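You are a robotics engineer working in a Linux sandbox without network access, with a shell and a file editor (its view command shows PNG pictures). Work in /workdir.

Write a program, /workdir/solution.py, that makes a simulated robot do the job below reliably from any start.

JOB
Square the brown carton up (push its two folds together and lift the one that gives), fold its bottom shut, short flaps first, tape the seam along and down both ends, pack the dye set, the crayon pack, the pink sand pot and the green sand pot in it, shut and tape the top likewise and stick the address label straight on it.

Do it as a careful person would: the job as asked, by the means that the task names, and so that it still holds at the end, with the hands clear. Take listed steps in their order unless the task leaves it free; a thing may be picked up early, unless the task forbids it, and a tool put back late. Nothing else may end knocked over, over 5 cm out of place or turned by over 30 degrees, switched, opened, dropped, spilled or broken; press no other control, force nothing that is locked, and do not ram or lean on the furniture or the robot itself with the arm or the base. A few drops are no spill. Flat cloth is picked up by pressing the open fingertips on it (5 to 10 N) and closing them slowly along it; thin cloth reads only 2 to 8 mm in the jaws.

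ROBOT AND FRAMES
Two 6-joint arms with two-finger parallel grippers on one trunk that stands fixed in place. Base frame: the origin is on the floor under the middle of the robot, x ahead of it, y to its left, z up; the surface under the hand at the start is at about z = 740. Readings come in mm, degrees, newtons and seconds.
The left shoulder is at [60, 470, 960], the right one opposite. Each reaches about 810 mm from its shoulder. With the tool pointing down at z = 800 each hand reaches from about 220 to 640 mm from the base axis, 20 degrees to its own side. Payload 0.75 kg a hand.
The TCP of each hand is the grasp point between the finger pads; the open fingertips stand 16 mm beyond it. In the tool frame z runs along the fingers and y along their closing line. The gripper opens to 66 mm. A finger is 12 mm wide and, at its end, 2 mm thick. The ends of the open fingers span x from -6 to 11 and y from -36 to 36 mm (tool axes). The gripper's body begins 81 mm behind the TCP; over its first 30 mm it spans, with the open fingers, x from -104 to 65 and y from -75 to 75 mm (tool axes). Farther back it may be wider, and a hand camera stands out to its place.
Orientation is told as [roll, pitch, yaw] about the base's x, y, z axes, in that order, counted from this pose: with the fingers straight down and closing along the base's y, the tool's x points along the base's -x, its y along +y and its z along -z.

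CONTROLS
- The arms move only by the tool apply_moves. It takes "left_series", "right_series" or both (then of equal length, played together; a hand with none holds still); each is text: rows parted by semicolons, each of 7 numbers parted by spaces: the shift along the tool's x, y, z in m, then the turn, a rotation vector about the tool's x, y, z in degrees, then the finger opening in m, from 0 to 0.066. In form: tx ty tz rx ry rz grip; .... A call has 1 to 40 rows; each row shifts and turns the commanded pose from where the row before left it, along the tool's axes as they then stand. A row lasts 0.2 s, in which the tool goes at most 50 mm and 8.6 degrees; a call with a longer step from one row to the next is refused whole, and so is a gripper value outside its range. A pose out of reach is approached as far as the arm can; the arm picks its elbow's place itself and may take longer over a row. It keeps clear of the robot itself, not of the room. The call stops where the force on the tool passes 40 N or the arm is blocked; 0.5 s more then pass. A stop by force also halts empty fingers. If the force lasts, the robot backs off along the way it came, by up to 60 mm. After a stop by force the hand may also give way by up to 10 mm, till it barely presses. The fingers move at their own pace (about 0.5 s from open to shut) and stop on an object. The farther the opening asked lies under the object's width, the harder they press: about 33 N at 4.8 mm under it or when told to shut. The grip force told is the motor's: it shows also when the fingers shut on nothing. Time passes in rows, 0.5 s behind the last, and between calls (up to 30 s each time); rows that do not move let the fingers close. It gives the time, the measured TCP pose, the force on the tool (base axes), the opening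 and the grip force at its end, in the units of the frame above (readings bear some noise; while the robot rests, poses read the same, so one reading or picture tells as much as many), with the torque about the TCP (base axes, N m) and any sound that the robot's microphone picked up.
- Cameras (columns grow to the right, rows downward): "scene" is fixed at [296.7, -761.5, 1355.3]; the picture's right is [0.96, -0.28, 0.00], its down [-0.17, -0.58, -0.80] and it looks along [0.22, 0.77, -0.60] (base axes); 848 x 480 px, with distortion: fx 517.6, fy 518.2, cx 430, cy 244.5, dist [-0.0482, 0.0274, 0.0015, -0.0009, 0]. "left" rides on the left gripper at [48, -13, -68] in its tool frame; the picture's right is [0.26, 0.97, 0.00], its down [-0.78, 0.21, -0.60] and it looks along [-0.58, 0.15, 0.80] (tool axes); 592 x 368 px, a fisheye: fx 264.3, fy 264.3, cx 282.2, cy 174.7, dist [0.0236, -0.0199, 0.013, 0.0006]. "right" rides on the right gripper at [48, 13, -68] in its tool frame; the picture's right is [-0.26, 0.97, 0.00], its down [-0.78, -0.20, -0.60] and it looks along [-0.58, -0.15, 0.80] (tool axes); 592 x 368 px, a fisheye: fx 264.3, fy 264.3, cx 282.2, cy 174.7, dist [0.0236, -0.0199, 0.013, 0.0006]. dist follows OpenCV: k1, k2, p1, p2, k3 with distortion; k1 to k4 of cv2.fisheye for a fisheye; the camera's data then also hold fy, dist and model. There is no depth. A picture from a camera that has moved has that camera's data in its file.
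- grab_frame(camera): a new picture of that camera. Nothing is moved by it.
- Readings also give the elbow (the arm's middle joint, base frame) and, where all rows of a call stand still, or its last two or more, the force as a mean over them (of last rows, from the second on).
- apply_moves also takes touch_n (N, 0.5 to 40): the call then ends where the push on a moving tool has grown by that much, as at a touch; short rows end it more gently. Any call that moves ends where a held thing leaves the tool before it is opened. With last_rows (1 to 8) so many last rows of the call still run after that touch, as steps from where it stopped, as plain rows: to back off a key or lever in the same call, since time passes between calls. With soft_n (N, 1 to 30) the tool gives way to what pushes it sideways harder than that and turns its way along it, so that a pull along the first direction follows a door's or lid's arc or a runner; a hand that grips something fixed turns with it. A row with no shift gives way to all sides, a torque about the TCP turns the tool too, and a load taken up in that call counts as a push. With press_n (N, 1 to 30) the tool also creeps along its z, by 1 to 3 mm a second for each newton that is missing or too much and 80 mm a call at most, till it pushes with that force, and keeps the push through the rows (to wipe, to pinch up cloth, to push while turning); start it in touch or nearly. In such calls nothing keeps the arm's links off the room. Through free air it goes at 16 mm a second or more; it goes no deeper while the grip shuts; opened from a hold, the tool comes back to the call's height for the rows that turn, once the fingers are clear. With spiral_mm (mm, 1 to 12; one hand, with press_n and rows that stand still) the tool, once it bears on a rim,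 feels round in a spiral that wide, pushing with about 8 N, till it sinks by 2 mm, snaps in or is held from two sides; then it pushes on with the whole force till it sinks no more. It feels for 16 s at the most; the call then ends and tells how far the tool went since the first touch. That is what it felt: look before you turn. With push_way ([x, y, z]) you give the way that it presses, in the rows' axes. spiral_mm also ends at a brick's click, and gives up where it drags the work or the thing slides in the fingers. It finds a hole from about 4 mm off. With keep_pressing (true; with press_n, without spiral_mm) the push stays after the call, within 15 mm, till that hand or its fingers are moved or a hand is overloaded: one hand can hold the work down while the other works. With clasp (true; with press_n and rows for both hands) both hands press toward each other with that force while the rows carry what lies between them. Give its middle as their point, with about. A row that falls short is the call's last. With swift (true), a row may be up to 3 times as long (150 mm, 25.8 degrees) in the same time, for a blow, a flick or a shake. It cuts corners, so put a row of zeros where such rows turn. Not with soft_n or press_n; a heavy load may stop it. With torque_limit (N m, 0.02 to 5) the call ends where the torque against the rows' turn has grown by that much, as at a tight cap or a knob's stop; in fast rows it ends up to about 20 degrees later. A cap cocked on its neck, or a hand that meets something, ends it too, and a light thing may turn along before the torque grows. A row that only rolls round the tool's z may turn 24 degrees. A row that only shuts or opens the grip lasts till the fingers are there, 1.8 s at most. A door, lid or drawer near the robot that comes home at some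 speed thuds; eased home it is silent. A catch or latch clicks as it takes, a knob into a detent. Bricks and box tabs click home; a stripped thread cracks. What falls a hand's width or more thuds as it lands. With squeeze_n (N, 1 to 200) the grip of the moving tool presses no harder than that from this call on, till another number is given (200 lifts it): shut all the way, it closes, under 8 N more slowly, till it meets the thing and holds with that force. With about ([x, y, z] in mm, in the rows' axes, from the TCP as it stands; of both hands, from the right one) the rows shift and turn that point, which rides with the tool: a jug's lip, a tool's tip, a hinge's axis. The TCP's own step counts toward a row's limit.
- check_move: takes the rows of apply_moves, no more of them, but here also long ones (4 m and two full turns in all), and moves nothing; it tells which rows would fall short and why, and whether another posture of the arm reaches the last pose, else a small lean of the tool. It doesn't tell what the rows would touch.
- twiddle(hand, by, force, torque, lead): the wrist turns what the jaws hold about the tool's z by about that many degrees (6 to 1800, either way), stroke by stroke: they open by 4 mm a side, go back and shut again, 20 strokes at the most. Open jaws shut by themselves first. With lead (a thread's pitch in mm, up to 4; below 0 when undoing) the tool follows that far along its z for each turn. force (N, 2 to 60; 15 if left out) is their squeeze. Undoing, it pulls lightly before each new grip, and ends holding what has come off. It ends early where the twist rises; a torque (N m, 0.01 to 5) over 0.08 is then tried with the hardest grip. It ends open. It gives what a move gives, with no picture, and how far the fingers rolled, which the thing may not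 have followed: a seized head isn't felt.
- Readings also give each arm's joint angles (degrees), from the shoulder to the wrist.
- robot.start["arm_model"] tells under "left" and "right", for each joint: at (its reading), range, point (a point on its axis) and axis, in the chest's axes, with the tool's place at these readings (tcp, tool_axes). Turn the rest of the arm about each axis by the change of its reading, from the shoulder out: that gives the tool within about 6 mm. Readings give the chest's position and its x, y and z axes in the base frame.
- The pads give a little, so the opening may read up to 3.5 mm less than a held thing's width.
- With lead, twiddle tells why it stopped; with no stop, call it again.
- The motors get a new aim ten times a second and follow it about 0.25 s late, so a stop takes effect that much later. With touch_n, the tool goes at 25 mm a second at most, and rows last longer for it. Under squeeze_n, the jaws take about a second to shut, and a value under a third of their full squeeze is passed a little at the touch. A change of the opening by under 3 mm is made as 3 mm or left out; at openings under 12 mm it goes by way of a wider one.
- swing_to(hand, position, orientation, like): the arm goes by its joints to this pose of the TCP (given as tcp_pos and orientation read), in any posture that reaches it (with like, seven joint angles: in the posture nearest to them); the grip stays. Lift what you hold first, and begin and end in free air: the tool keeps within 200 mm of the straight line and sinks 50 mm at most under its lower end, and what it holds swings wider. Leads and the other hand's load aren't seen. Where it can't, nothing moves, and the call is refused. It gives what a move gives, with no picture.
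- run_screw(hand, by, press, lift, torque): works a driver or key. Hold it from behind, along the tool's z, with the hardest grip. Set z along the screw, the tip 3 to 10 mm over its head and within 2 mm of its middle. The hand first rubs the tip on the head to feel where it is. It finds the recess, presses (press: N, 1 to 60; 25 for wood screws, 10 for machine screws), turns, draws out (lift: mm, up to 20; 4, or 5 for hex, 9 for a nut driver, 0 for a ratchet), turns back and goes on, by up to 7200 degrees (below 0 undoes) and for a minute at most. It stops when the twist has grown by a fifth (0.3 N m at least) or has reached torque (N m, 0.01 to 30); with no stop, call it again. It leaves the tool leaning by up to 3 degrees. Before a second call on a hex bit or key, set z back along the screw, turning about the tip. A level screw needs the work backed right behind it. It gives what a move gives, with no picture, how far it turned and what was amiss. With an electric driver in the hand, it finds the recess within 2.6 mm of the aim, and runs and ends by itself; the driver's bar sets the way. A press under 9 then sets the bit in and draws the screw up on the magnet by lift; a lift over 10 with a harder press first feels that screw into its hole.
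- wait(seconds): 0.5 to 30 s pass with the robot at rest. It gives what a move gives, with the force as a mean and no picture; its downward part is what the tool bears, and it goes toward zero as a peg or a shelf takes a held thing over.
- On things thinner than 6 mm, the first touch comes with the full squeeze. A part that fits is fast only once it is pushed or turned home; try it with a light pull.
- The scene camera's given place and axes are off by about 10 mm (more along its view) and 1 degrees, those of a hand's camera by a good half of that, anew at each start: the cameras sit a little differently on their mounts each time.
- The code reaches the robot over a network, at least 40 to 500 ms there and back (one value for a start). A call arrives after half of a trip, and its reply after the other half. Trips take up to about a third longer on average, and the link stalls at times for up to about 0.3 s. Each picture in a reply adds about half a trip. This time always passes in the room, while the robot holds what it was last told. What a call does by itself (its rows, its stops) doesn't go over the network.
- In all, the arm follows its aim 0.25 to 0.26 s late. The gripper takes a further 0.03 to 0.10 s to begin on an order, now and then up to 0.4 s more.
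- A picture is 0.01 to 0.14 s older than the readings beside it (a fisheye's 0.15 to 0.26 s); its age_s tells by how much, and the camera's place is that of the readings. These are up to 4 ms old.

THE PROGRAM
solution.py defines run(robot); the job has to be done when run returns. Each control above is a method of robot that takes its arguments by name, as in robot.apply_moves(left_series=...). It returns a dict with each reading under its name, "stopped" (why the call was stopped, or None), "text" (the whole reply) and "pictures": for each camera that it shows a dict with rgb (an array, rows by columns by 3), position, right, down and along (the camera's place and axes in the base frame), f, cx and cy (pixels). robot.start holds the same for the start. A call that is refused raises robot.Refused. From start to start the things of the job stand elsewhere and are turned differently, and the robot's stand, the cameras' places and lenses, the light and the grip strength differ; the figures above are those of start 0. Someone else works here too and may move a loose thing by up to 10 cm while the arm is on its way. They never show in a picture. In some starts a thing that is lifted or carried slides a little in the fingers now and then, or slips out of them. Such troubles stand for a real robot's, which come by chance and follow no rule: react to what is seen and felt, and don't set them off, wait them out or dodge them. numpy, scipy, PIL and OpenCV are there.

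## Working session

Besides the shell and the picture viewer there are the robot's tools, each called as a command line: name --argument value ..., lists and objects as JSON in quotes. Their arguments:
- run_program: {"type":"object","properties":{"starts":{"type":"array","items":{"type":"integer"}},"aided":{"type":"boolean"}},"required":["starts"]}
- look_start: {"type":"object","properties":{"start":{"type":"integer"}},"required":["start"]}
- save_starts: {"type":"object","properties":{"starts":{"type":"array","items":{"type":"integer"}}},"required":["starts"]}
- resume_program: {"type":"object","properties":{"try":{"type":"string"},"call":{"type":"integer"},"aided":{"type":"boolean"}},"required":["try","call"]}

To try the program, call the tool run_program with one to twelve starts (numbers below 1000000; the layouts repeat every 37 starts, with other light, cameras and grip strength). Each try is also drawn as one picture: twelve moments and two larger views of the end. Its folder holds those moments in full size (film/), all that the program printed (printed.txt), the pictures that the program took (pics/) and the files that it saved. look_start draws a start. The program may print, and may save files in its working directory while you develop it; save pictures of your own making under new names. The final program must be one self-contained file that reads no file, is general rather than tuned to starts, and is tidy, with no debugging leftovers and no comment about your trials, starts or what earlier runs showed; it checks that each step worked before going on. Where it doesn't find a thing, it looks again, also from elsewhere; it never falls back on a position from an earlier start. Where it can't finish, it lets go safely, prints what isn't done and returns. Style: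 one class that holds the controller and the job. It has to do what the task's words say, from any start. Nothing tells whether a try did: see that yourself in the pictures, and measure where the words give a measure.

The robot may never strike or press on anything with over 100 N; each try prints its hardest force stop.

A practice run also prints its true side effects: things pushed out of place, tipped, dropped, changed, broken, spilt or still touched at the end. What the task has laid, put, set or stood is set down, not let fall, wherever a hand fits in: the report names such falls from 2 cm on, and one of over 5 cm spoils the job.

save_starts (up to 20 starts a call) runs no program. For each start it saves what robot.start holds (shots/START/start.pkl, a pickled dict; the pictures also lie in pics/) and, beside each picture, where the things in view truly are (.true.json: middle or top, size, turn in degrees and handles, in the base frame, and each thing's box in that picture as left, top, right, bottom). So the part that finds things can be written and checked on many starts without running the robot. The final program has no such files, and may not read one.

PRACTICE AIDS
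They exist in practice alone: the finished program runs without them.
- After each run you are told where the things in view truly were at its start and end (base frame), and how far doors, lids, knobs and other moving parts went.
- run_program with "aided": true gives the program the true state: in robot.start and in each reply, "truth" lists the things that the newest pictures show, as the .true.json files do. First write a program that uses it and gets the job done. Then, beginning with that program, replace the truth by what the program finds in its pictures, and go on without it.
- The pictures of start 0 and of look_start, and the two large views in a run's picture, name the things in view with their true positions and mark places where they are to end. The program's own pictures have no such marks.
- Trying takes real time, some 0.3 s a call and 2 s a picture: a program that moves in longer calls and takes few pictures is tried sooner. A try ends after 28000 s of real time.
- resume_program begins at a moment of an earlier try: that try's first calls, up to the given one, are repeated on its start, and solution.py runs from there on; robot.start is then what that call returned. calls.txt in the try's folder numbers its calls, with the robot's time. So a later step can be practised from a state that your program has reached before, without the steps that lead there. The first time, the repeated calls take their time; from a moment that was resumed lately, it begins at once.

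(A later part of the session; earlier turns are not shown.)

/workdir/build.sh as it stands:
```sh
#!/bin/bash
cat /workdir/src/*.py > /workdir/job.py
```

```bash
cd /workdir && ls && wc -l src/*.py && bash build.sh && cat plan.py
```

```text
__pycache__
build.sh
cal
crop.py
ctl.py
dev.py
dry.py
ed.py
gun1.py
job.py
last.sh
lay
lay.py
lg
lg2
lib.py
mklay.py
mont.py
off.py
ortho.py
ov.py
pics
plan.py
pm.py
runs
shots
sm
solution.py
src
src_082
st
start0
steps.py
sweep.py
t.py
v
vis.py
   41 src/a_head.py
  194 src/b_geom.py
   15 src/c_init.py
  249 src/d_arm.py
   96 src/e_sight.py
  140 src/f_find.py
  193 src/g_carton.py
  160 src/h_tape.py
  232 src/i_pack.py
  161 src/j_job.py
 1481 total
"""plan.py last starts...: dry run of the job on stored layouts, with a drawing"""
import sys,os; sys.path.insert(0,'/workdir')
from sweep import *
import copy
def one(i):
    s=D(Mock(str(i))); s.W=set(); o=io.StringIO(); s.take_stock(); T0=copy.deepcopy({**s.things,'f':s.flat}); t=time.time()
    with contextlib.redirect_stdout(o):
        s.check=lambda g,t:g or ('room' in t or 'no hand' in t) and 1/0 if 0 else (None if g or not('room' in t or 'no hand' in t) else Packer.check(s,g,'   '+t[6:]))
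        tr(s,s.make_room); T1=copy.deepcopy(s.things)
        tr(s,lambda:s.go_on(2,int(sys.argv[1])))
    im=np.full((230,560,3),255,np.uint8); px=lambda P:np.int32(np.c_[(560-P[:,1])/2.4,(720-P[:,0])/2.4])
    def dr(b,c,t=1): cv2.polylines(im,[cv2.convexHull(px(corners(b)))],True,c,t)
    for b in getattr(s,'zones',[]): dr(b,(200,200,200))
    for b in T0.values(): dr(b,(255,0,0))
    for b in T1.values(): dr(b,(0,0,255))
    dr(s.place,(0,160,0)); cv2.polylines(im,[px(vec((720,s.edges[1]),s.edges,(s.edges[0],-780)))],False,0); cv2.putText(im,str(i),(5,15),0,.5,0)
    W=sorted(w for w in s.W if not w.startswith(('HANDS NEAR 10','HANDS NEAR 0@fold_long')))
    return f'{i} '+' '.join(l for l in o.getvalue().split('\n') if l.startswith(('STA','PLA')))+f" parks {o.getvalue().count('PARKED')} {time.time()-t:.0f}s "+'; '.join(W).replace('HANDS NEAR','HN'),im
if __name__=='__main__':
    R=Pool(2).map(one,[int(a) for a in sys.argv[2:]])
    for o,_ in R: print(o)
    I=[r[1] for r in R]; I+=[I[0]*0]*(-len(I)%3); cv2.imwrite('/workdir/v/a.png',np.vstack([np.hstack(I[k:k+3]) for k in range(0,len(I),3)]))
```

```bash
cd /workdir && cat src/a_head.py src/b_geom.py src/c_init.py src/d_arm.py
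```

```text
"""Makes up the carton, packs it, tapes it shut and labels it.

Lengths are in mm, angles in degrees, forces in N. A hand's pose is the place p of its fingertips and its axes R.
The carton's axes are a (along its seam, away from the left arm) and f (out of its back wall).
"""
from itertools import product

import cv2
import numpy as np
from scipy import sparse
from scipy.spatial.transform import Rotation

X, Y, Z = np.eye(3)
O = np.zeros(3)
HANDS = ("left", "right")
OTHER = dict(zip(HANDS, HANDS[::-1]))
MIRROR = {"left": np.array([1., -1, 1]), "right": np.ones(3)}
SHOULDER = np.array([60., -470, 960])
TIP = 16                                                   # from the TCP to the fingertips
LIMITS = np.array([[-175, -104, 2, -175, -105, -175], [175, 70, 178, 175, 126, 175.]])
STIFFNESS = np.array([72., 300, 260, 70, 90, 9])           # of the joints, N m / rad
FRICTION = np.array([.12, .1, .45, .17, .23, .22])         # how far each joint trails its aim, the shoulder by its load
SAG = np.array([0, .145, .08, .28, .21, 0])                # how far each joint gives under the arm's weight, by its load
BENT = 30                                                  # the elbow's angle near full stretch

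TABLE = 740.
LONG, WIDE = 113.5, 78.5                                   # from the carton's middle to the outside of its walls
FLAP = 74
SEAM = -82                                                 # the bearing of the seam that suits the hands
RIM = {"bottom": 913.75, "top": 839.5, "open": 913.}       # height of the side that is up, once shut; of the open top flaps
GOODS = {"pink sand pot": (50, 50, 38), "green sand pot": (50, 50, 38), "dye set": (100, 50, 32), "crayon pack": (92, 52, 22)}
STOWED = {                                                 # u, v and height in the carton; the hand's lean along f, and its shift
    "crayon pack": (44, 15, 18, 1, 26, 28), "dye set": (-16, 12, 11, 1, 26, 28),
    "pink sand pot": (-9, 41, 38, 1, 12, 0), "green sand pot": (-9, -17, 38, -1, 12, 0)}
SIZES = {**GOODS, "flat carton": (374, 244, 13), "tape gun": (307, 125, 58), "label": (76, 114, 75)}
CELL = 5                                                   # of the grid on which things are searched for
COLOURS = {                                                # ranges of hue, saturation and brightness, the table's being 1
    "pink": [(-42, -12, .18, 1, .55, 9)], "green": [(100, 145, .11, 1, .4, 9)], "purple": [(245, 290, .16, 1, .3, 9)],
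    "orange": [(13, 28.5, .25, 1, .6, 9), (13, 35, .56, 1, 1.25, 9)], "brown": [(24, 44, .28, .85, .3, 1.45)],
    "red or orange": [(-8, 14, .3, 1, .35, 9), (0, 35, .53, 1, .3, 9)], "tape": [(10, 40, .42, 1, .12, 1.8)],
    "white": [(0, 360, 0, .14, 1.28, 9)], "grey": [(0, 360, 0, .055, .72, 1.22)], "dark": [(0, 360, 0, 1, 0, .5)]}


def vec(*v):
    return np.array(v, float)


def size(v):
    return float(np.linalg.norm(v))


def unit(v):
    return np.asarray(v, float) / np.linalg.norm(v, axis=-1, keepdims=True)


def sin(deg):
    return np.sin(np.radians(deg))


def cos(deg):
    return np.cos(np.radians(deg))


def wrap(deg, period=360):
    return (deg + period / 2) % period - period / 2


def turn(rotvec):
    """The matrix of a rotation vector in degrees."""
    return cv2.Rodrigues(np.radians(rotvec))[0]


def turn_of(R):
    return Rotation.from_matrix(R).as_rotvec(degrees=True)


def heading(deg):
    return vec(cos(deg), sin(deg), 0)


def bearing(v):
    return float(np.degrees(np.arctan2(v[1], v[0])))


def frame(z, x):
    """Tool axes with the fingers along z and the camera's side toward x."""
    y = unit(np.cross(z, x))
    return np.column_stack([np.cross(y, unit(z)), y, unit(z)])


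def lean(way, deg, side=1):
    """Fingers down, pointing deg toward way and closing across it; the camera trails (side 1) or leads (-1)."""
    return frame(sin(deg) * way - cos(deg) * Z, -side * (cos(deg) * way + sin(deg) * Z))


def goal(p=None, R=None, grip=None, push=None):
    """A waypoint of one hand; what is left out stays as it was."""
    return {k: v for k, v in dict(p=p, R=R, grip=grip, push=push).items() if v is not None}


def forward(hand, q):
    """Fingertips, tool axes, elbow and wrist at the joint angles q."""
    m = MIRROR[hand]
    R = turn(q[0] * Z) @ turn(q[1] * Y)
    elbow = SHOULDER + R @ vec(60, 0, 300)
    R = R @ turn(q[2] * Y)
    wrist = elbow + 300 * R[:, 2]
    R = R @ turn(q[3] * Z) @ turn(q[4] * Y) @ turn(q[5] * Z)
    return m * (wrist + (200 + TIP) * R[:, 2]), m[:, None] * R * m, m * elbow, m * wrist


def inverse(hand, p, R):
    """The joint angles for a pose, with the wrist bent down and bent up; none if it is out of reach."""
    m = MIRROR[hand]
    R = m[:, None] * R * m
    w = m * p - (200 + TIP) * R[:, 2] - SHOULDER
    upper, fore, d = np.hypot(60, 300), 300., size(w)
    if not 50 < d < upper + fore - 1.5:
        return []
    crook = np.degrees(np.arctan2(60, 300))
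    q1 = bearing(w)
    q2 = np.degrees(np.arccos(w[2] / d) - np.arccos((upper ** 2 + d ** 2 - fore ** 2) / (2 * upper * d))) - crook
    q3 = np.degrees(np.arccos((d ** 2 - upper ** 2 - fore ** 2) / (2 * upper * fore))) + crook
    W = (turn(q1 * Z) @ turn((q2 + q3) * Y)).T @ R
    q4, q5, q6 = bearing(W[:, 2]), np.degrees(np.arccos(np.clip(W[2, 2], -1, 1))), bearing((-W[2, 0], W[2, 1]))
    return [vec(q1, q2, q3, q4, q5, q6), vec(q1, q2, q3, wrap(q4 + 180), -q5, wrap(q6 + 180))]


def jacobian(hand, q, lever=O):
    """Shift (mm) of a point that rides with the hand, and turn of the tool (degrees), for a degree of each joint."""
    m = MIRROR[hand]
    p, R, elbow, wrist = forward(hand, q)
    fore = turn(q[0] * Z) @ turn((q[1] + q[2]) * Y)
    axes = vec(Z, fore[:, 1], fore[:, 1], fore[:, 2], fore @ turn(q[3] * Z) @ Y, m * R[:, 2]) * m * m[1]
    arms = p + R @ lever - vec(m * SHOULDER, m * SHOULDER, elbow, wrist, wrist, wrist)
    return np.vstack([np.radians(np.cross(axes, arms)).T, axes.T])


def spare(q):
    """How far the joints are from their nearest limit."""
    return min((q - LIMITS[0]).min(), (LIMITS[1] - q).min()) - 4


def bend_of(view, angle):
    """The factor by which a fisheye stretches an angle (radians) off its axis."""
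    return 1 + sum(k * angle ** (2 * i + 2) for i, k in enumerate(view["dist"]))


def pixels(view, lines):
    """Where sight lines, in the camera's axes, lie in its picture."""
    out = np.hypot(lines[..., 0], lines[..., 1]) + 1e-9
    angle = np.arctan2(out, lines[..., 2])
    return lines[..., :2] * (view["f"] * angle * bend_of(view, np.minimum(angle, 1.3)) / out)[..., None] + (view["cx"], view["cy"])


def sight_lines(view, points):
    flat = (points - (view["cx"], view["cy"])) / view["f"]
    angle = out = np.hypot(*flat.T) + 1e-9
    for _ in range(8):
        angle = out / bend_of(view, angle)
    return np.column_stack([flat * (np.sin(angle) / out)[:, None], np.cos(angle)])


def block(p, yaw, dims, **more):
    """A cuboid with the middle of its underside at p."""
    return dict(p=p, yaw=yaw, dims=vec(*dims), **more)


def corners(b, count=2):
    """Points of a block: its corners, or a finer grid."""
    grid = np.stack(np.meshgrid(*[np.linspace(-.5, .5, count)] * 2, (0, 1)), -1).reshape(-1, 3)
    return b["p"] + grid * b["dims"] @ turn(b["yaw"] * Z).T


def box(u0, u1, v0, v1, w0, w1):
    return vec(*[(u, v, w) for u in (u0, u1) for v in (v0, v1) for w in (w0, w1)])


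def drum(u, v, radius, w0, w1):
    return vec(*[(u + radius * cos(t), v + radius * sin(t), w) for t in range(0, 360, 20) for w in (w0, w1)])


def tube(slant, low, high):
    """The carton's four walls, about the middle of the back one."""
    ring = vec((112, 0), (-112, 0), (-112 - 150 * cos(slant), -155 * sin(slant)), (112 - 150 * cos(slant), -155 * sin(slant)))
    return vec(*[[(*ring[k], z) for k in (i - 1, i) for z in (low, high)] for i in range(4)])


def carton_parts(form, angle):
    """The carton from its middle on the table: lying or standing with walls aslant, or square with its long flaps raised."""
    if form == "lying":
        return (tube(angle, -122, 122) + (150 * cos(angle), 155 * sin(angle) + 2, 0))[..., [0, 2, 1]]
    if form == "standing":
        return tube(angle, 0, 246) + (0, 77, 0)
    high, inner = RIM[form] - TABLE, max(77 - FLAP * cos(angle), 0)
    return [np.vstack([box(-LONG, LONG, -WIDE, WIDE, 0, high), box(-109, 109, -inner, inner, high, high + FLAP * sin(angle))])]


def floor_grid(height):
    return np.stack(np.broadcast_arrays(np.arange(150, 800, CELL)[:, None], np.arange(-800, 620, CELL), height), -1)


def gap(points, blocks):
    """How near the points come to the blocks; below 0, how far they lie within."""
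    nearest = np.inf
    for b in blocks:
        out = np.abs((points - b["p"]) @ turn(b["yaw"] * Z) - b["dims"] * Z / 2) - b["dims"] / 2
        nearest = min(nearest, (np.linalg.norm(np.maximum(out, 0), axis=1) + np.minimum(out[:, :2].max(1), 0) * (out[:, 2] <= 0)).min())
    return nearest


def fingers(opening):
    """Points on the outside of the fingers, in the tool's axes."""
    return vec(*[(x, side * (opening / 2 + 2 + .38 * h), -h) for h in (0, 15, 30, 50, 75)
                 for x in (-6 - .29 * h, 11 + .23 * h) for side in (-1, 1)])


BODY = np.vstack([corners(block(vec(-8, 0, -125), 0, (55, 154, 30)), 4),       # the fingers' rail
                  corners(block(vec(45, 0, -115), 0, (40, 52, 25))),           # the hand's camera
                  corners(block(vec(-74, 0, -165), 0, (77, 60, 53)), 3)])      # the bracket opposite
WRIST = np.vstack([drum(0, 0, 38, -h - 25, -h)[::5] for h in (150, 200)])
GUN_AXES = lean(X, 37).T                                                       # of the held tape gun, in the tool's axes
ROLLER = vec(180, -33, 20)                                                     # from the fingertips, in the gun's axes
TAPE = [drum(0, 0, 12.5, -24, 24), drum(-108, 58, 50, -24, 24),                # on the gun, from its roller
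        np.vstack([drum(0, 0, 10, -24, 24), drum(-71, 88, 1, -24, 24)])]
LOOKS = {                                                                      # colour, its height, and convex parts that show it
    "pink sand pot": ("pink", 36, [drum(0, 0, 24, 0, 38)]),
    "green sand pot": ("green", 36, [drum(0, 0, 24, 0, 38)]),
    "dye set": ("purple", 30, [box(-50, 50, -25, 25, 0, 32)]),
    "crayon pack": ("orange", 20, [box(-46, 46, -26, 26, 0, 22)]),
    "flat carton": ("brown", 10, [box(-187, 187, -122, 122, 2, 10)]),
    "tape gun": ("red or orange", 46, [drum(32.5, 8.5, 50.5, 5, 52), box(-153, -20, -26, -7.5, 14, 44),
                                       np.vstack([drum(70, 38, 1, 5, 50), drum(141, -50, 10, 5, 50)])]),
    "label": ("white", 75, [box(-38, 38, -57, 57, 75, 75)])}
DECK = block(vec(-125, 0, 0), 0, (600, 1400, 830))


class Packer:
    """The controller and the job."""

    def __init__(self, robot):
        self.robot, self.reply, self.heard = robot, robot.start, ""
        self.error = {h: np.zeros(12) for h in HANDS}          # joint offsets, then the camera's shift and turn
        self.trim = {h: np.zeros(6) for h in HANDS}
        self.lever = {h: O for h in HANDS}                     # where a push acts, in the tool's axes
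        self.state = {h: dict(grip=66.) for h in HANDS}
        self.slant, self.trouble = 2, ""                       # of the carton's walls; what last went wrong
        self.aim, self.unsure, self.things, self.grey, self.gun_home = {}, set(), {}, {}, None
        for h in HANDS:
            self.resync(h)

    # ------------------------------------------------------------------ arms

    def call(self, name, **args):
        try:
            reply = getattr(self.robot, name)(**args)
        except self.robot.Refused as refusal:
            self.halt(refusal)
        if "left_tcp_pos" in reply:
            self.reply = reply
        self.heard += str(reply.get("heard", ""))
        return reply

    def halt(self, why):
        """A stop sets the aims of both arms anew."""
        for hand in HANDS:
            self.resync(hand)
        raise RuntimeError(why)

    def read_joints(self, hand):
        return np.delete(vec(*self.reply[hand + "_joint angles"]), 2)

    def pose(self, hand):
        """Where the hand truly is, as far as the calibration knows."""
        return forward(hand, self.read_joints(hand) + self.error[hand][:6])[:2]

    def opening(self, hand):
        return self.reply[hand + "_grip_width"]

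    def force(self, hand):
        return vec(*self.reply[hand + "_wrist_force"])

    def want(self, hand):
        return self.state[hand]["p"]

    def lack(self, hand):
        return size(self.pose(hand)[0] - self.want(hand))

    def resync(self, hand):
        """After a stop the arm's aim is only roughly known: it holds the hand where it stands."""
        q = self.read_joints(hand) + self.error[hand][:6]
        self.state[hand].update(zip("pR", forward(hand, q)), q=q, push=O, way=np.zeros(6))
        self.trim[hand] = np.zeros(6)
        self.aim[hand] = self.aim_for(hand, self.state[hand])
        self.unsure.add(hand)

    def take_aim(self, hand):
        """In free air, tells the arm outright the aim that it is thought to have."""
        p, R = self.aim[hand]
        angles = Rotation.from_matrix(R * vec(-1, 1, -1)).as_euler("xyz", degrees=True)
        self.call("swing_to", hand=hand, position=p.tolist(), orientation=angles.tolist(), like=self.reply[hand + "_joint angles"])
        self.unsure.discard(hand)

    def solve(self, hand, p, R, near=None, bend=0):
        """Joint angles within the limits for a pose, nearest to near; bend picks the wrist's side. None if there are none."""
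        near = self.state[hand]["q"] if near is None else near
        found = [q for q in inverse(hand, p, R) if spare(q) > 0 and q[4] * bend >= 0]
        return min(found, key=lambda q: np.abs(q - near)[3:].sum(), default=None)

    def follow(self, hand, p, R, near):
        """Joint angles for a pose that the arm comes to smoothly from near."""
        found = [near + wrap(q - near) for q in inverse(hand, p, R)]
        return min(found, key=lambda q: np.abs(q - near)[3:].sum(), default=None)

    def line(self, hand, a, b, rows):
        """Joint angles along the straight way from state a to state b; the wrist rolls the way that its limits allow."""
        D = a["R"].T @ b["R"]
        axis = np.cross(Z, D[:, 2])
        swing = unit(axis) * np.degrees(np.arctan2(size(axis), D[2, 2])) if size(axis) > 1e-8 else O
        short = turn_of(turn(-swing) @ D)[2]
        for roll in (short, short - np.copysign(360, short))[:1 + (abs(short) > 60)]:
            path = [a["q"]]
            for t in np.arange(1, rows + 1) / rows:
                q = self.follow(hand, a["p"] + (b["p"] - a["p"]) * t, a["R"] @ turn(swing * t) @ turn(roll * t * Z), path[-1])
                if q is None or spare(q) < -2:
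                    break
                path.append(q)
            else:
                return path
        return self.arc(hand, a, b, rows, 0)

    def steady(self, path):
        """Whether the wrist keeps away from its straight posture, where its joints would whirl."""
        return min(abs(q[4]) for q in path) > 10

    def arc(self, hand, a, b, rows, bend):
        """Joint angles along a way on which the working point goes straight and the wrist turns evenly, but not while straight."""
        q = self.solve(hand, b["p"], b["R"], a["q"], bend)
        if q is None:
            raise RuntimeError(f"the {hand} hand can't reach {np.round(b['p'])}")
        path, lever = np.linspace(a["q"], q, rows + 1), self.lever[hand]
        if a["q"][4] * q[4] < 0:
            pace = np.cumsum(np.clip(abs(path[1:, 4] + path[:-1, 4]) / 24 - .5, .05, 1))
            path[1:, 3::2] = path[0, 3::2] + np.outer(pace / pace[-1], (q - path[0])[3::2])
        for q, point in zip(path[1:-1], np.linspace(a["p"] + a["R"] @ lever, b["p"] + b["R"] @ lever, rows + 1)[1:]):
            for _ in range(6):
                p, R = forward(hand, q)[:2]
                J = jacobian(hand, q, lever)[:3, :3]
                q[:3] += np.linalg.solve(J.T @ J + np.eye(3), J.T @ (point - p - R @ lever))
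                q[2] = max(q[2], min(a["q"][2], path[-1][2], BENT))
        return list(path)

    def plan(self, paths, step=35., spin=7., fly=None):
        """The states of the hands row by row. With fly (the wrist's bend, or 0) the arms go by their joints."""
        paths = {h: [p] if isinstance(p, dict) else p for h, p in paths.items()}
        states = {h: [self.state[h]] for h in paths}
        for i in range(max(map(len, paths.values()))):
            ends = {h: (states[h][-1], {**states[h][-1], **(p[i] if i < len(p) else {})}) for h, p in paths.items()}

            straight = {h: fly is None and self.steady(self.line(h, *ends[h], 8)) for h in paths}

            def route(h, n):
                return self.line(h, *ends[h], n) if straight[h] else self.arc(h, *ends[h], n, fly or 0)

            rows = 1
            for h, (a, b) in ends.items():
                qs = route(h, 8)
                poses = [forward(h, q)[:2] for q in qs]
                rows = max(rows, size(b["push"] - a["push"]) / 5, np.abs(np.diff(qs, axis=0)).max() * 8 / (2 * spin),
                           *(8 * max(size(p1 - p0) / step, size(turn_of(R0.T @ R1)) / spin)
                             for (p0, R0), (p1, R1) in zip(poses, poses[1:])))
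            rows = int(np.ceil(rows - 1e-3))
            for h, (a, b) in ends.items():
                for k, q in enumerate(route(h, rows)[1:], 1):
                    last = states[h][-1]
                    states[h].append(dict(zip("pR", forward(h, q)), q=q, grip=b["grip"],
                                          push=a["push"] + (b["push"] - a["push"]) * k / rows,
                                          way=np.clip(last["way"] + (q - last["q"]) / .12, -1, 1)))
        return {h: s[1:] for h, s in states.items()}

    def aim_for(self, hand, state):
        """The aim that brings the soft, offset joints to a state and makes the hand push as it says."""
        load = jacobian(hand, state["q"], -130 * Z)[2]
        q = state["q"] - self.error[hand][:6] + self.trim[hand] + SAG * load + state["way"] * FRICTION * vec(1, abs(load[1]), 1, 1, 1, 1)
        if state["push"].any():
            torque = np.degrees(jacobian(hand, state["q"], self.lever[hand])[:3].T @ state["push"])
            q = q + np.degrees(torque / 1000 / STIFFNESS)
        p, R = forward(hand, q)[:2]
        return p - TIP * R[:, 2], R

    def move(self, left=None, right=None, step=35., spin=7., fly=None, hold=0):
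        """Takes the hands through their waypoints. A stop on the way is an error."""
        states = self.plan({h: p for h, p in zip(HANDS, (left, right)) if p is not None}, step, spin, fly)
        rows, last = [], dict(self.aim)
        for now in zip(*(s + s[-1:] * hold for s in states.values())):
            now = dict(zip(states, now))
            aims = {h: self.aim_for(h, s) for h, s in now.items()}
            steps = {h: (p - last[h][0], turn_of(last[h][1].T @ R)) for h, (p, R) in aims.items()}
            parts = 1 + int(max(max(size(d) / 49, size(r) / 8.4) for d, r in steps.values()))
            for t in np.arange(1, parts + 1) / parts:
                rows.append({h: (last[h][0] + d * t, last[h][1] @ turn(r * t), now[h]) for h, (d, r) in steps.items()})
            last.update(aims)
        for first in range(0, len(rows), 40):
            series = {}
            for h in states:
                text = []
                for p, R, self.state[h] in (row[h] for row in rows[first:first + 40]):
                    p0, R0 = self.aim[h]
                    numbers = (*R0.T @ (p - p0) / 1000, *turn_of(R0.T @ R), self.state[h]["grip"] / 1000)
                    text.append(" ".join(f"{v:.6f}" for v in numbers))
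                    self.aim[h] = p, R
                series[h + "_series"] = ";".join(text)
            reply = self.call("apply_moves", **series)
            short = [k for k in reply if "out of reach" in k]
            if reply["stopped"] or short:
                self.halt(reply["stopped"] or short[0])
        for h in states:
            self.state[h]["q"] = self.follow(h, self.want(h), self.state[h]["R"], self.read_joints(h))

    def go(self, hand, *path, **options):
        self.move(**{hand: list(path)}, **options)

    def ease_off(self, hand):
        """Lifts fingertips that bear on the table just clear of it."""
        for _ in range(3):
            if self.force(hand)[2] > 12:
                self.go(hand, goal(self.want(hand) + 2.5 * Z))

    def set_down(self, hand, p):
        """Lowers what a hand holds to p; if it has slid in the fingers, it may land a little sooner."""
        try:
            self.go(hand, goal(p, push=O), step=7, hold=1)
        except RuntimeError as trouble:
            self.check(size(self.want(hand) - p) < 35, trouble)

    def wait_for(self, done, seconds):
        for _ in range(int(seconds / 1.5)):
            if done():
                break
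            self.call("wait", seconds=1.2)
        return done()

    def settle(self, *hands, tolerance=1.5):
        """Takes up what the hands, in free air, still lack of their places."""
        weight = vec(1, 1, 1, 3, 3, 3)
        for _ in range(3):
            off = [h for h in hands if self.lack(h) > tolerance]
            if not off:
                break
            for h in off:
                (p, R), state = self.pose(h), self.state[h]
                J = jacobian(h, state["q"]) * weight[:, None]
                lack = np.linalg.solve(J.T @ J + np.eye(6), J.T @ (np.r_[state["p"] - p, turn_of(state["R"] @ R.T)] * weight))
                big = np.abs(lack) > .08
                self.trim[h] = np.clip(self.trim[h] + lack * big, -1.5, 1.5)
                state["way"] = np.where(big, np.sign(lack), state["way"])
            self.move(**{h: goal() for h in off}, hold=1)
            tolerance += .7

    def reaches(self, hand, p, R, bend=0):
        """Whether the hand gets to a pose with its elbow still bent and its wrist off the robot's deck."""
        q = self.solve(hand, p, R, bend=bend)
        if q is None or q[2] < BENT:
            return False
        wrist = forward(hand, q)[3]
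        return gap(p + BODY @ R.T, [DECK]) > 18 and (wrist[0] > 215 or wrist[2] > 885)

    def ease(self, hand, obstacles, *poses):
        """How well a hand gets to some poses, by its room and by its joints' reserve; below 0 if it hardly does."""
        if not all(self.reaches(hand, g["p"], g["R"], 1) for g in poses):
            return -99
        joints = [self.solve(hand, g["p"], g["R"], bend=1) for g in poses]
        room = min(gap(g["p"] + np.vstack([fingers(g["grip"]), BODY, WRIST]) @ g["R"].T, obstacles) for g in poses)
        reserve = min(min(q[2] - BENT, spare(q) - 3, q[4] - 14, 25) for q in joints)
        return min(room - 4, 12) + reserve / 5 - 50 * (room < 4) - 14 * (reserve < 0)

    def fly(self, left=None, right=None, over=None, bend=1, **options):
        """Takes hands far through free air: up to the height over, across, and down to their goals."""
        goals = {h: g for h, g in zip(HANDS, (left, right)) if g is not None}
        path = {h: [g] for h, g in goals.items()}
        if over:
            for h, g in goals.items():
                self.trim[h] = np.zeros(6)
                path[h] = [self.raised(h, self.state[h], over), self.raised(h, g, over), g]
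            self.move(**{h: goal(p[0]["p"], p[0]["R"], push=O) for h, p in path.items()}, fly=0)
            path = {h: p[1:] for h, p in path.items()}
            for h in goals:
                if h in self.unsure or self.lack(h) > 12:
                    self.take_aim(h)
        self.move(**path, fly=bend, **options)

    def raised(self, hand, pose, height):
        """A pose lifted to a height, and drawn toward the shoulder as far as the arm needs."""
        p = vec(*pose["p"][:2], max(pose["p"][2], height))
        wrist = p - (200 + TIP) * pose["R"][:, 2] - MIRROR[hand] * SHOULDER
        excess = size(wrist[:2]) - np.sqrt(597 ** 2 - wrist[2] ** 2)
        if excess > 0 and p[2] > pose["p"][2]:
            p[:2] -= unit(wrist[:2]) * excess
        return goal(p, pose["R"], pose.get("grip"), pose.get("push"))
```

```bash
cd /workdir && cat src/e_sight.py src/f_find.py
```

```text
    # ------------------------------------------------------------------ cameras

    def look(self, hand):
        """Takes a picture with a resting hand's camera."""
        picture = self.call("grab_frame", camera=hand)["pictures"][hand]
        q = self.read_joints(hand)
        p, R = forward(hand, q)[:2]
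        axes = np.column_stack([picture[k] for k in ("right", "down", "along")])
        return dict(picture, hand=hand, q=q, opening=self.opening(hand), mount=(R.T @ (picture["position"] - p), R.T @ axes))

    def camera(self, view):
        """The calibrated place and axes of the camera that took a picture."""
        error = self.error[view["hand"]]
        p, R = forward(view["hand"], view["q"] + error[:6] + view.get("play", 0))[:2]
        return p + R @ (view["mount"][0] + error[6:9]), R @ turn(error[9:]) @ view["mount"][1]

    def facing(self, hand, p, target, side):
        """A waypoint at p, or as near as the hand gets, from which its camera, on the side with that bearing, sees target."""
        for _ in range(20):
            R = frame(target - p, heading(side)) @ turn(18 * Y)
            if self.reaches(hand, p, R, 1):
                break
            p = p + .12 * (self.rest(hand)["p"] - p) * (1, 1, 0)
        return goal(p, R, 66)

    def rest(self, hand):
        return goal(MIRROR[hand] * vec(400, -330, 1000), lean(X, 5), 66)

    def survey(self):
        """Circles both hands over the table and photographs it from many postures."""
        views = []
        for k, side in enumerate((50, -30, 20, -70, -10, 40, -55, 70)):
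            out = vec(70 * cos(45 * k), 140 * sin(45 * k), 90 * (k % 2))
            self.fly(self.facing("left", vec(360, 200, 945) + out, vec(450, 110 + out[1] / 2, TABLE), 180 + side),
                     self.facing("right", vec(360, -300, 945) + out, vec(450, -280 + out[1] / 2, TABLE), 180 - side),
                     over=None if k else 1000, hold=2)
            views += map(self.look, HANDS)
        return views

    def matches(self, views):
        """The sight lines, in the cameras' axes, of the spots that two pictures have in common, and those pictures' numbers."""
        sift, spots, found = cv2.SIFT_create(1200, contrastThreshold=.02), [], []
        for view in views:
            grey = cv2.cvtColor(view["rgb"], cv2.COLOR_RGB2GRAY)
            lit = cv2.blur(grey, (9, 9)) > .4 * np.percentile(grey, 75)
            points, marks = sift.detectAndCompute(grey, cv2.erode(np.uint8(lit), np.ones((5, 5))))
            lines = sight_lines(view, vec(*[k.pt for k in points]) - .25)
            origin, axes = self.camera(view)
            spots.append((origin, lines, lines @ axes.T, np.sqrt(marks / marks.sum(1, keepdims=True))))
        for i, (origin_i, own_i, lines_i, marks_i) in enumerate(spots):
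            for j, (origin_j, own_j, lines_j, marks_j) in enumerate(spots[:i]):
                base = unit(origin_j - origin_i)
                possible = (abs(unit(np.cross(lines_i, base)) @ lines_j.T) < .2) & ((lines_i @ base)[:, None] > lines_j @ base - .1)
                unlike = np.sqrt(np.maximum(2 - 2 * possible * (marks_i @ marks_j.T), 0))
                best, (first, second) = unlike.argmin(1), np.partition(unlike, 1, axis=1)[:, :2].T
                good = (first < np.minimum(.72 * second, .45)) & (unlike.argmin(0)[best] == np.arange(len(best)))
                found.append((own_i[good], own_j[best[good]], np.tile([i, j], (good.sum(), 1))))
        return [np.vstack(column) for column in zip(*found)]

    def calibrate(self, views):
        """Finds the joints' offsets and the cameras' mounts with which the pictures' sight lines meet, those of the table on it."""
        def misses(a, b, base):
            """By how many pixels two sight lines miss each other, and how high over the first camera they come nearest."""
            na, nb, across = np.cross(base, a), np.cross(base, b), np.cross(a, b)
            return np.stack([views[0]["f"] * (na * b).sum(1) / np.sqrt((na ** 2 + nb ** 2).sum(1)),
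                             a[:, 2] * (nb * across).sum(1) / ((across ** 2).sum(1) + 1e-6)])

        own_a, own_b, pairs = self.matches(views)
        n, e = len(views), 1e-4
        x, effect = np.zeros(24 + 6 * n), np.zeros((6 * n, 24 + 6 * n))
        prior = 1 / np.r_[[1.5, 1, 1, 2.5, 2.5, 2.5, 5, 5, 5, .5, .5, .5] * 2, [.08] * 6 * n] ** 2
        for i, view in enumerate(views):
            rows, k = slice(6 * i, 6 * i + 6), 12 * HANDS.index(view["hand"])
            effect[rows, k:k + 6] = effect[rows, 24 + 6 * i:30 + 6 * i] = jacobian(view["hand"], view["q"], view["mount"][0])
            effect[rows, k + 6:k + 12] = np.kron(np.eye(2), forward(view["hand"], view["q"])[1])
        cells = np.repeat(np.arange(2 * len(pairs)), 12), np.tile((6 * pairs[:, :, None] + np.arange(6)).ravel(), 2)
        for scale in (20, 15, 10, 7, 5, 4, 3, 2, 1.5, 1, 1, 1, 1, 1, 1):
            origins, axes = (np.array(v)[pairs] for v in zip(*map(self.camera, views)))
            a, b = np.einsum("nij,nj->ni", axes[:, 0], own_a), np.einsum("nij,nj->ni", axes[:, 1], own_b)
            base = origins[:, 1] - origins[:, 0]
            off = misses(a, b, base)
            shift, turn_a, turn_b = (np.stack([(misses(*nudged(e * d)) - off) / e for d in np.eye(3)], -1) for nudged in (
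                lambda d: (a, b, base + d), lambda d: (a @ turn(d).T, b, base), lambda d: (a, b @ turn(d).T, base)))
            off[1] += origins[:, 0, 2] - TABLE
            weight = np.tile(1 / (1 + (off[0] / scale) ** 2) / scale, (2, 1))
            weight[1] *= (scale < 3) * (abs(off[1]) < 5) * (abs((a * b).sum(1)) < .98) / (1 + (off[1] / 2 / scale) ** 2)
            slopes = np.dstack([vec(O, Z)[:, None] - shift, turn_a, shift, turn_b]) * weight[..., None]
            J = sparse.csr_matrix((slopes.ravel(), cells), (off.size, 6 * n))
            x -= np.linalg.solve(effect.T @ (J.T @ J @ effect) + np.diag(prior), effect.T @ (J.T @ (weight * off).ravel()) + prior * x)
            self.error = dict(zip(HANDS, x[:24].reshape(2, 12).copy()))
            for view, play in zip(views, x[24:].reshape(n, 6).copy()):
                view["play"] = play
        for hand in HANDS:
            self.resync(hand)
        self.check(np.mean(abs(off[0]) < 1.5) > .5, "the pictures of the table don't agree")

    # ------------------------------------------------------------------ finding things

    def balance(self, views):
        """Takes the table's grey as the measure of each camera's colours."""
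        for hand in HANDS:
            seen = np.vstack([self.sample(v, v["rgb"], floor_grid(TABLE)[30:75, 40:220]).reshape(-1, 3) for v in views if v["hand"] == hand])
            top = seen.max(1)
            self.grey[hand] = np.median(seen[(top > .6 * np.percentile(top, 75)) & (np.ptp(seen, axis=1) < .22 * top)], axis=0)

    def sample(self, view, image, points):
        origin, axes = self.camera(view)
        return cv2.remap(image, np.float32(pixels(view, (points - origin) @ axes)), None, cv2.INTER_LINEAR)

    def evidence(self, view, colour):
        """A picture of 1 where it shows the colour, of -1 where it shows another, and of 0 where it tells nothing."""
        rgb = cv2.GaussianBlur(np.float32(view["rgb"] / self.grey[view["hand"]]), (3, 3), .7)
        hue, strength, light = cv2.split(cv2.cvtColor(rgb, cv2.COLOR_RGB2HSV))

        def shows(name):
            return np.any([((hue - h0) % 360 <= h1 - h0) & (s0 <= strength) & (strength <= s1) & (v0 <= light) & (light <= v1)
                           for h0, h1, s0, s1, v0, v1 in COLOURS[name]], axis=0)

        own = cv2.morphologyEx(np.uint8(shows(colour)), cv2.MORPH_CLOSE, np.ones((3, 3)))
        enclosed = cv2.drawContours(0 * own, cv2.findContours(own, cv2.RETR_EXTERNAL, cv2.CHAIN_APPROX_SIMPLE)[0], -1, 1, cv2.FILLED)
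        return np.float32(np.where(own, 1, np.where(enclosed | shows("dark") | shows("white"), 0, -1)))

    def plan_view(self, views, colour, height):
        """What the pictures tell of a colour at each place over the table."""
        layers = np.array([self.sample(v, self.evidence(v, colour), floor_grid(height)) for v in views])
        return layers.sum(0) / (abs(layers).sum(0) + .5)

    def fit(self, views, colour, shape, guess, steps):
        """Varies the numbers of a shape, a list of convex parts, till its outline covers the colour best in all pictures.

        Gives the numbers and the share, from -1 to 1, by which the pictures agree inside that outline.
        """
        points, sights = np.vstack(shape(*guess)), []
        middle, radius = (points.min(0) + points.max(0)) / 2, size(np.ptp(points, axis=0)) / 2 + 30
        for view in views:
            origin, axes = self.camera(view)
            axes, half = frame(middle - origin, axes[:, 0]), np.tan(np.arcsin(min(radius / size(middle - origin), .88)))
            lines = np.stack(np.broadcast_arrays(*np.meshgrid(*[np.linspace(-half, half, 201)] * 2), 1), -1)
            sights.append((origin, axes, half, self.sample(view, self.evidence(view, colour), origin + lines @ axes.T)))

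        def covered(numbers):
            parts, inside = shape(*numbers), []
            for origin, axes, half, seen in sights:
                mask = np.zeros((201, 201), np.uint8)
                for part in parts:
                    P = (part - origin) @ axes
                    cv2.fillConvexPoly(mask, cv2.convexHull(np.int32(1600 * (P[:, :2] / np.maximum(P[:, 2:], 5) / half + 1))), 1, shift=4)
                inside.append(seen[mask > 0])
            return np.concatenate(inside)

        best, score = vec(*guess), covered(guess).sum()
        moves = np.diag(steps)[np.nonzero(steps)]
        for scale in (4, 2, 1, .5, .25):
            for _ in range(12):
                before = score
                for move in np.vstack([moves, -moves]) * scale:
                    tried = covered(best + move).sum()
                    if tried > score:
                        best, score = best + move, tried
                if score == before:
                    break
        inside = covered(best)
        return best, score / (abs(inside).sum() + .1 * len(inside) / len(views) + 1)

    def locate(self, views, name, within=np.inf):
        """Searches for a thing, within a distance of where it was. Notes and gives it as a block, or gives None."""
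        colour, height, parts = LOOKS[name]

        def shape(x, y, yaw):
            return [vec(x, y, TABLE) + part @ turn(yaw * Z).T for part in parts]

        seen, places, tries = self.plan_view(views, colour, TABLE + height), floor_grid(TABLE).reshape(-1, 3), []
        was = self.things.get(name, block(O, 0, O))
        near = np.linalg.norm(places - was["p"], axis=1) < within
        for yaw in was["yaw"] + np.arange(-40, 41, 10) if name == "tape gun" and within < np.inf else range(0, 360, 10):
            mask = np.zeros((101, 101), np.float32)
            for part in shape(0, 0, yaw):
                cv2.fillConvexPoly(mask, cv2.convexHull(np.int32(part[:, 1::-1] / CELL + 50.5)), 1)
            match = cv2.filter2D(seen, -1, 1.7 * mask - .7 * cv2.dilate(mask, np.ones((7, 7))), borderType=cv2.BORDER_CONSTANT).ravel()[near]
            tries.append((match.max(), *places[near][match.argmax(), :2], yaw))
        (x, y, yaw), share = self.fit(views, colour, shape, max(tries)[1:], (2, 2, 0 if "pot" in name else 2))
        if share < .15:
            return None
        yaw = wrap(yaw) if name == "tape gun" else wrap(yaw + 60, 180) - 60 if name == "flat carton" else wrap(yaw + 90, 180) - 90
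        self.things[name] = block(vec(x, y, TABLE), yaw, SIZES[name])
        return self.things[name]

    def search(self, hand, name):
        """Looks for a thing from high over the hand's half of the table."""
        views, m = [], MIRROR[hand]
        for y, side in ((-450, 150), (-280, 200), (-130, 230)):
            self.fly(**{hand: self.facing(hand, m * vec(330, y, 1050), m * vec(440, y, TABLE), m[1] * side)}, over=1040, hold=2)
            views.append(self.look(hand))
        thing = self.locate(views, name)
        self.check(thing, f"the {name} isn't to be seen")
        return thing

    def hover(self, hand, name, pose, over):
        """Takes a hand to its waypoint pose(thing) over a thing and finds that anew. Gives it, or None if it has been moved."""
        before = pose(self.things[name])
        self.fly(**{**{h: self.rest(h) for h in HANDS if not self.state[h]["push"].any()}, hand: before}, over=over, hold=2)
        thing = self.locate([self.look(hand)], name, 130)
        if not thing:
            self.search(hand, name)
        elif size(pose(thing)["p"] - before["p"]) < 14 and size(turn_of(pose(thing)["R"].T @ before["R"])) < 10:
            return thing
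        return None

    def look_at(self, centre, aside=-50):
        """Pictures of a place on the carton from its two ends."""
        self.fly(*[self.facing(h, centre + vec(aside, 190 * k, 170), centre, 180 - 45 * k) for h, k in zip(HANDS, (1, -1))],
                 over=centre[2] + 130, hold=2)
        return list(map(self.look, HANDS))

    def find_carton(self, form, angle=0):
        """Corrects the carton's place. Gives the angle of its walls or of its long flaps."""
        def shape(x, y, yaw, angle):
            return [vec(x, y, TABLE) + part @ turn(yaw * Z).T for part in carton_parts(form, angle)]

        points, views = np.vstack(shape(*self.middle[:2], self.yaw, angle)), []
        for aside in (-50, 20):
            views += self.look_at(vec(*points.mean(0)[:2], points[:, 2].max() - 70), aside)
            (x, y, yaw, angle), share = self.fit(views, "brown", shape, (*self.middle[:2], self.yaw, angle), (2, 2, 1, 2))
            if share > .7:
                break
        self.check(share > .6, "the carton isn't where and as it should be")
        self.set_carton(vec(x, y), yaw)
        return angle

    def table_edges(self, views):
        """The x of the table's front edge and the y of its left edge."""
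        seen, grid = self.plan_view(views, "grey", TABLE), floor_grid(TABLE)
        front = np.cumsum(np.percentile(seen[:, 100:210], 70, axis=1)[:60]).argmin()
        left = 200 + np.cumsum(np.percentile(seen[front + 4:front + 50], 70, axis=0)[200:]).argmax()
        return grid[front, left, :2]
```

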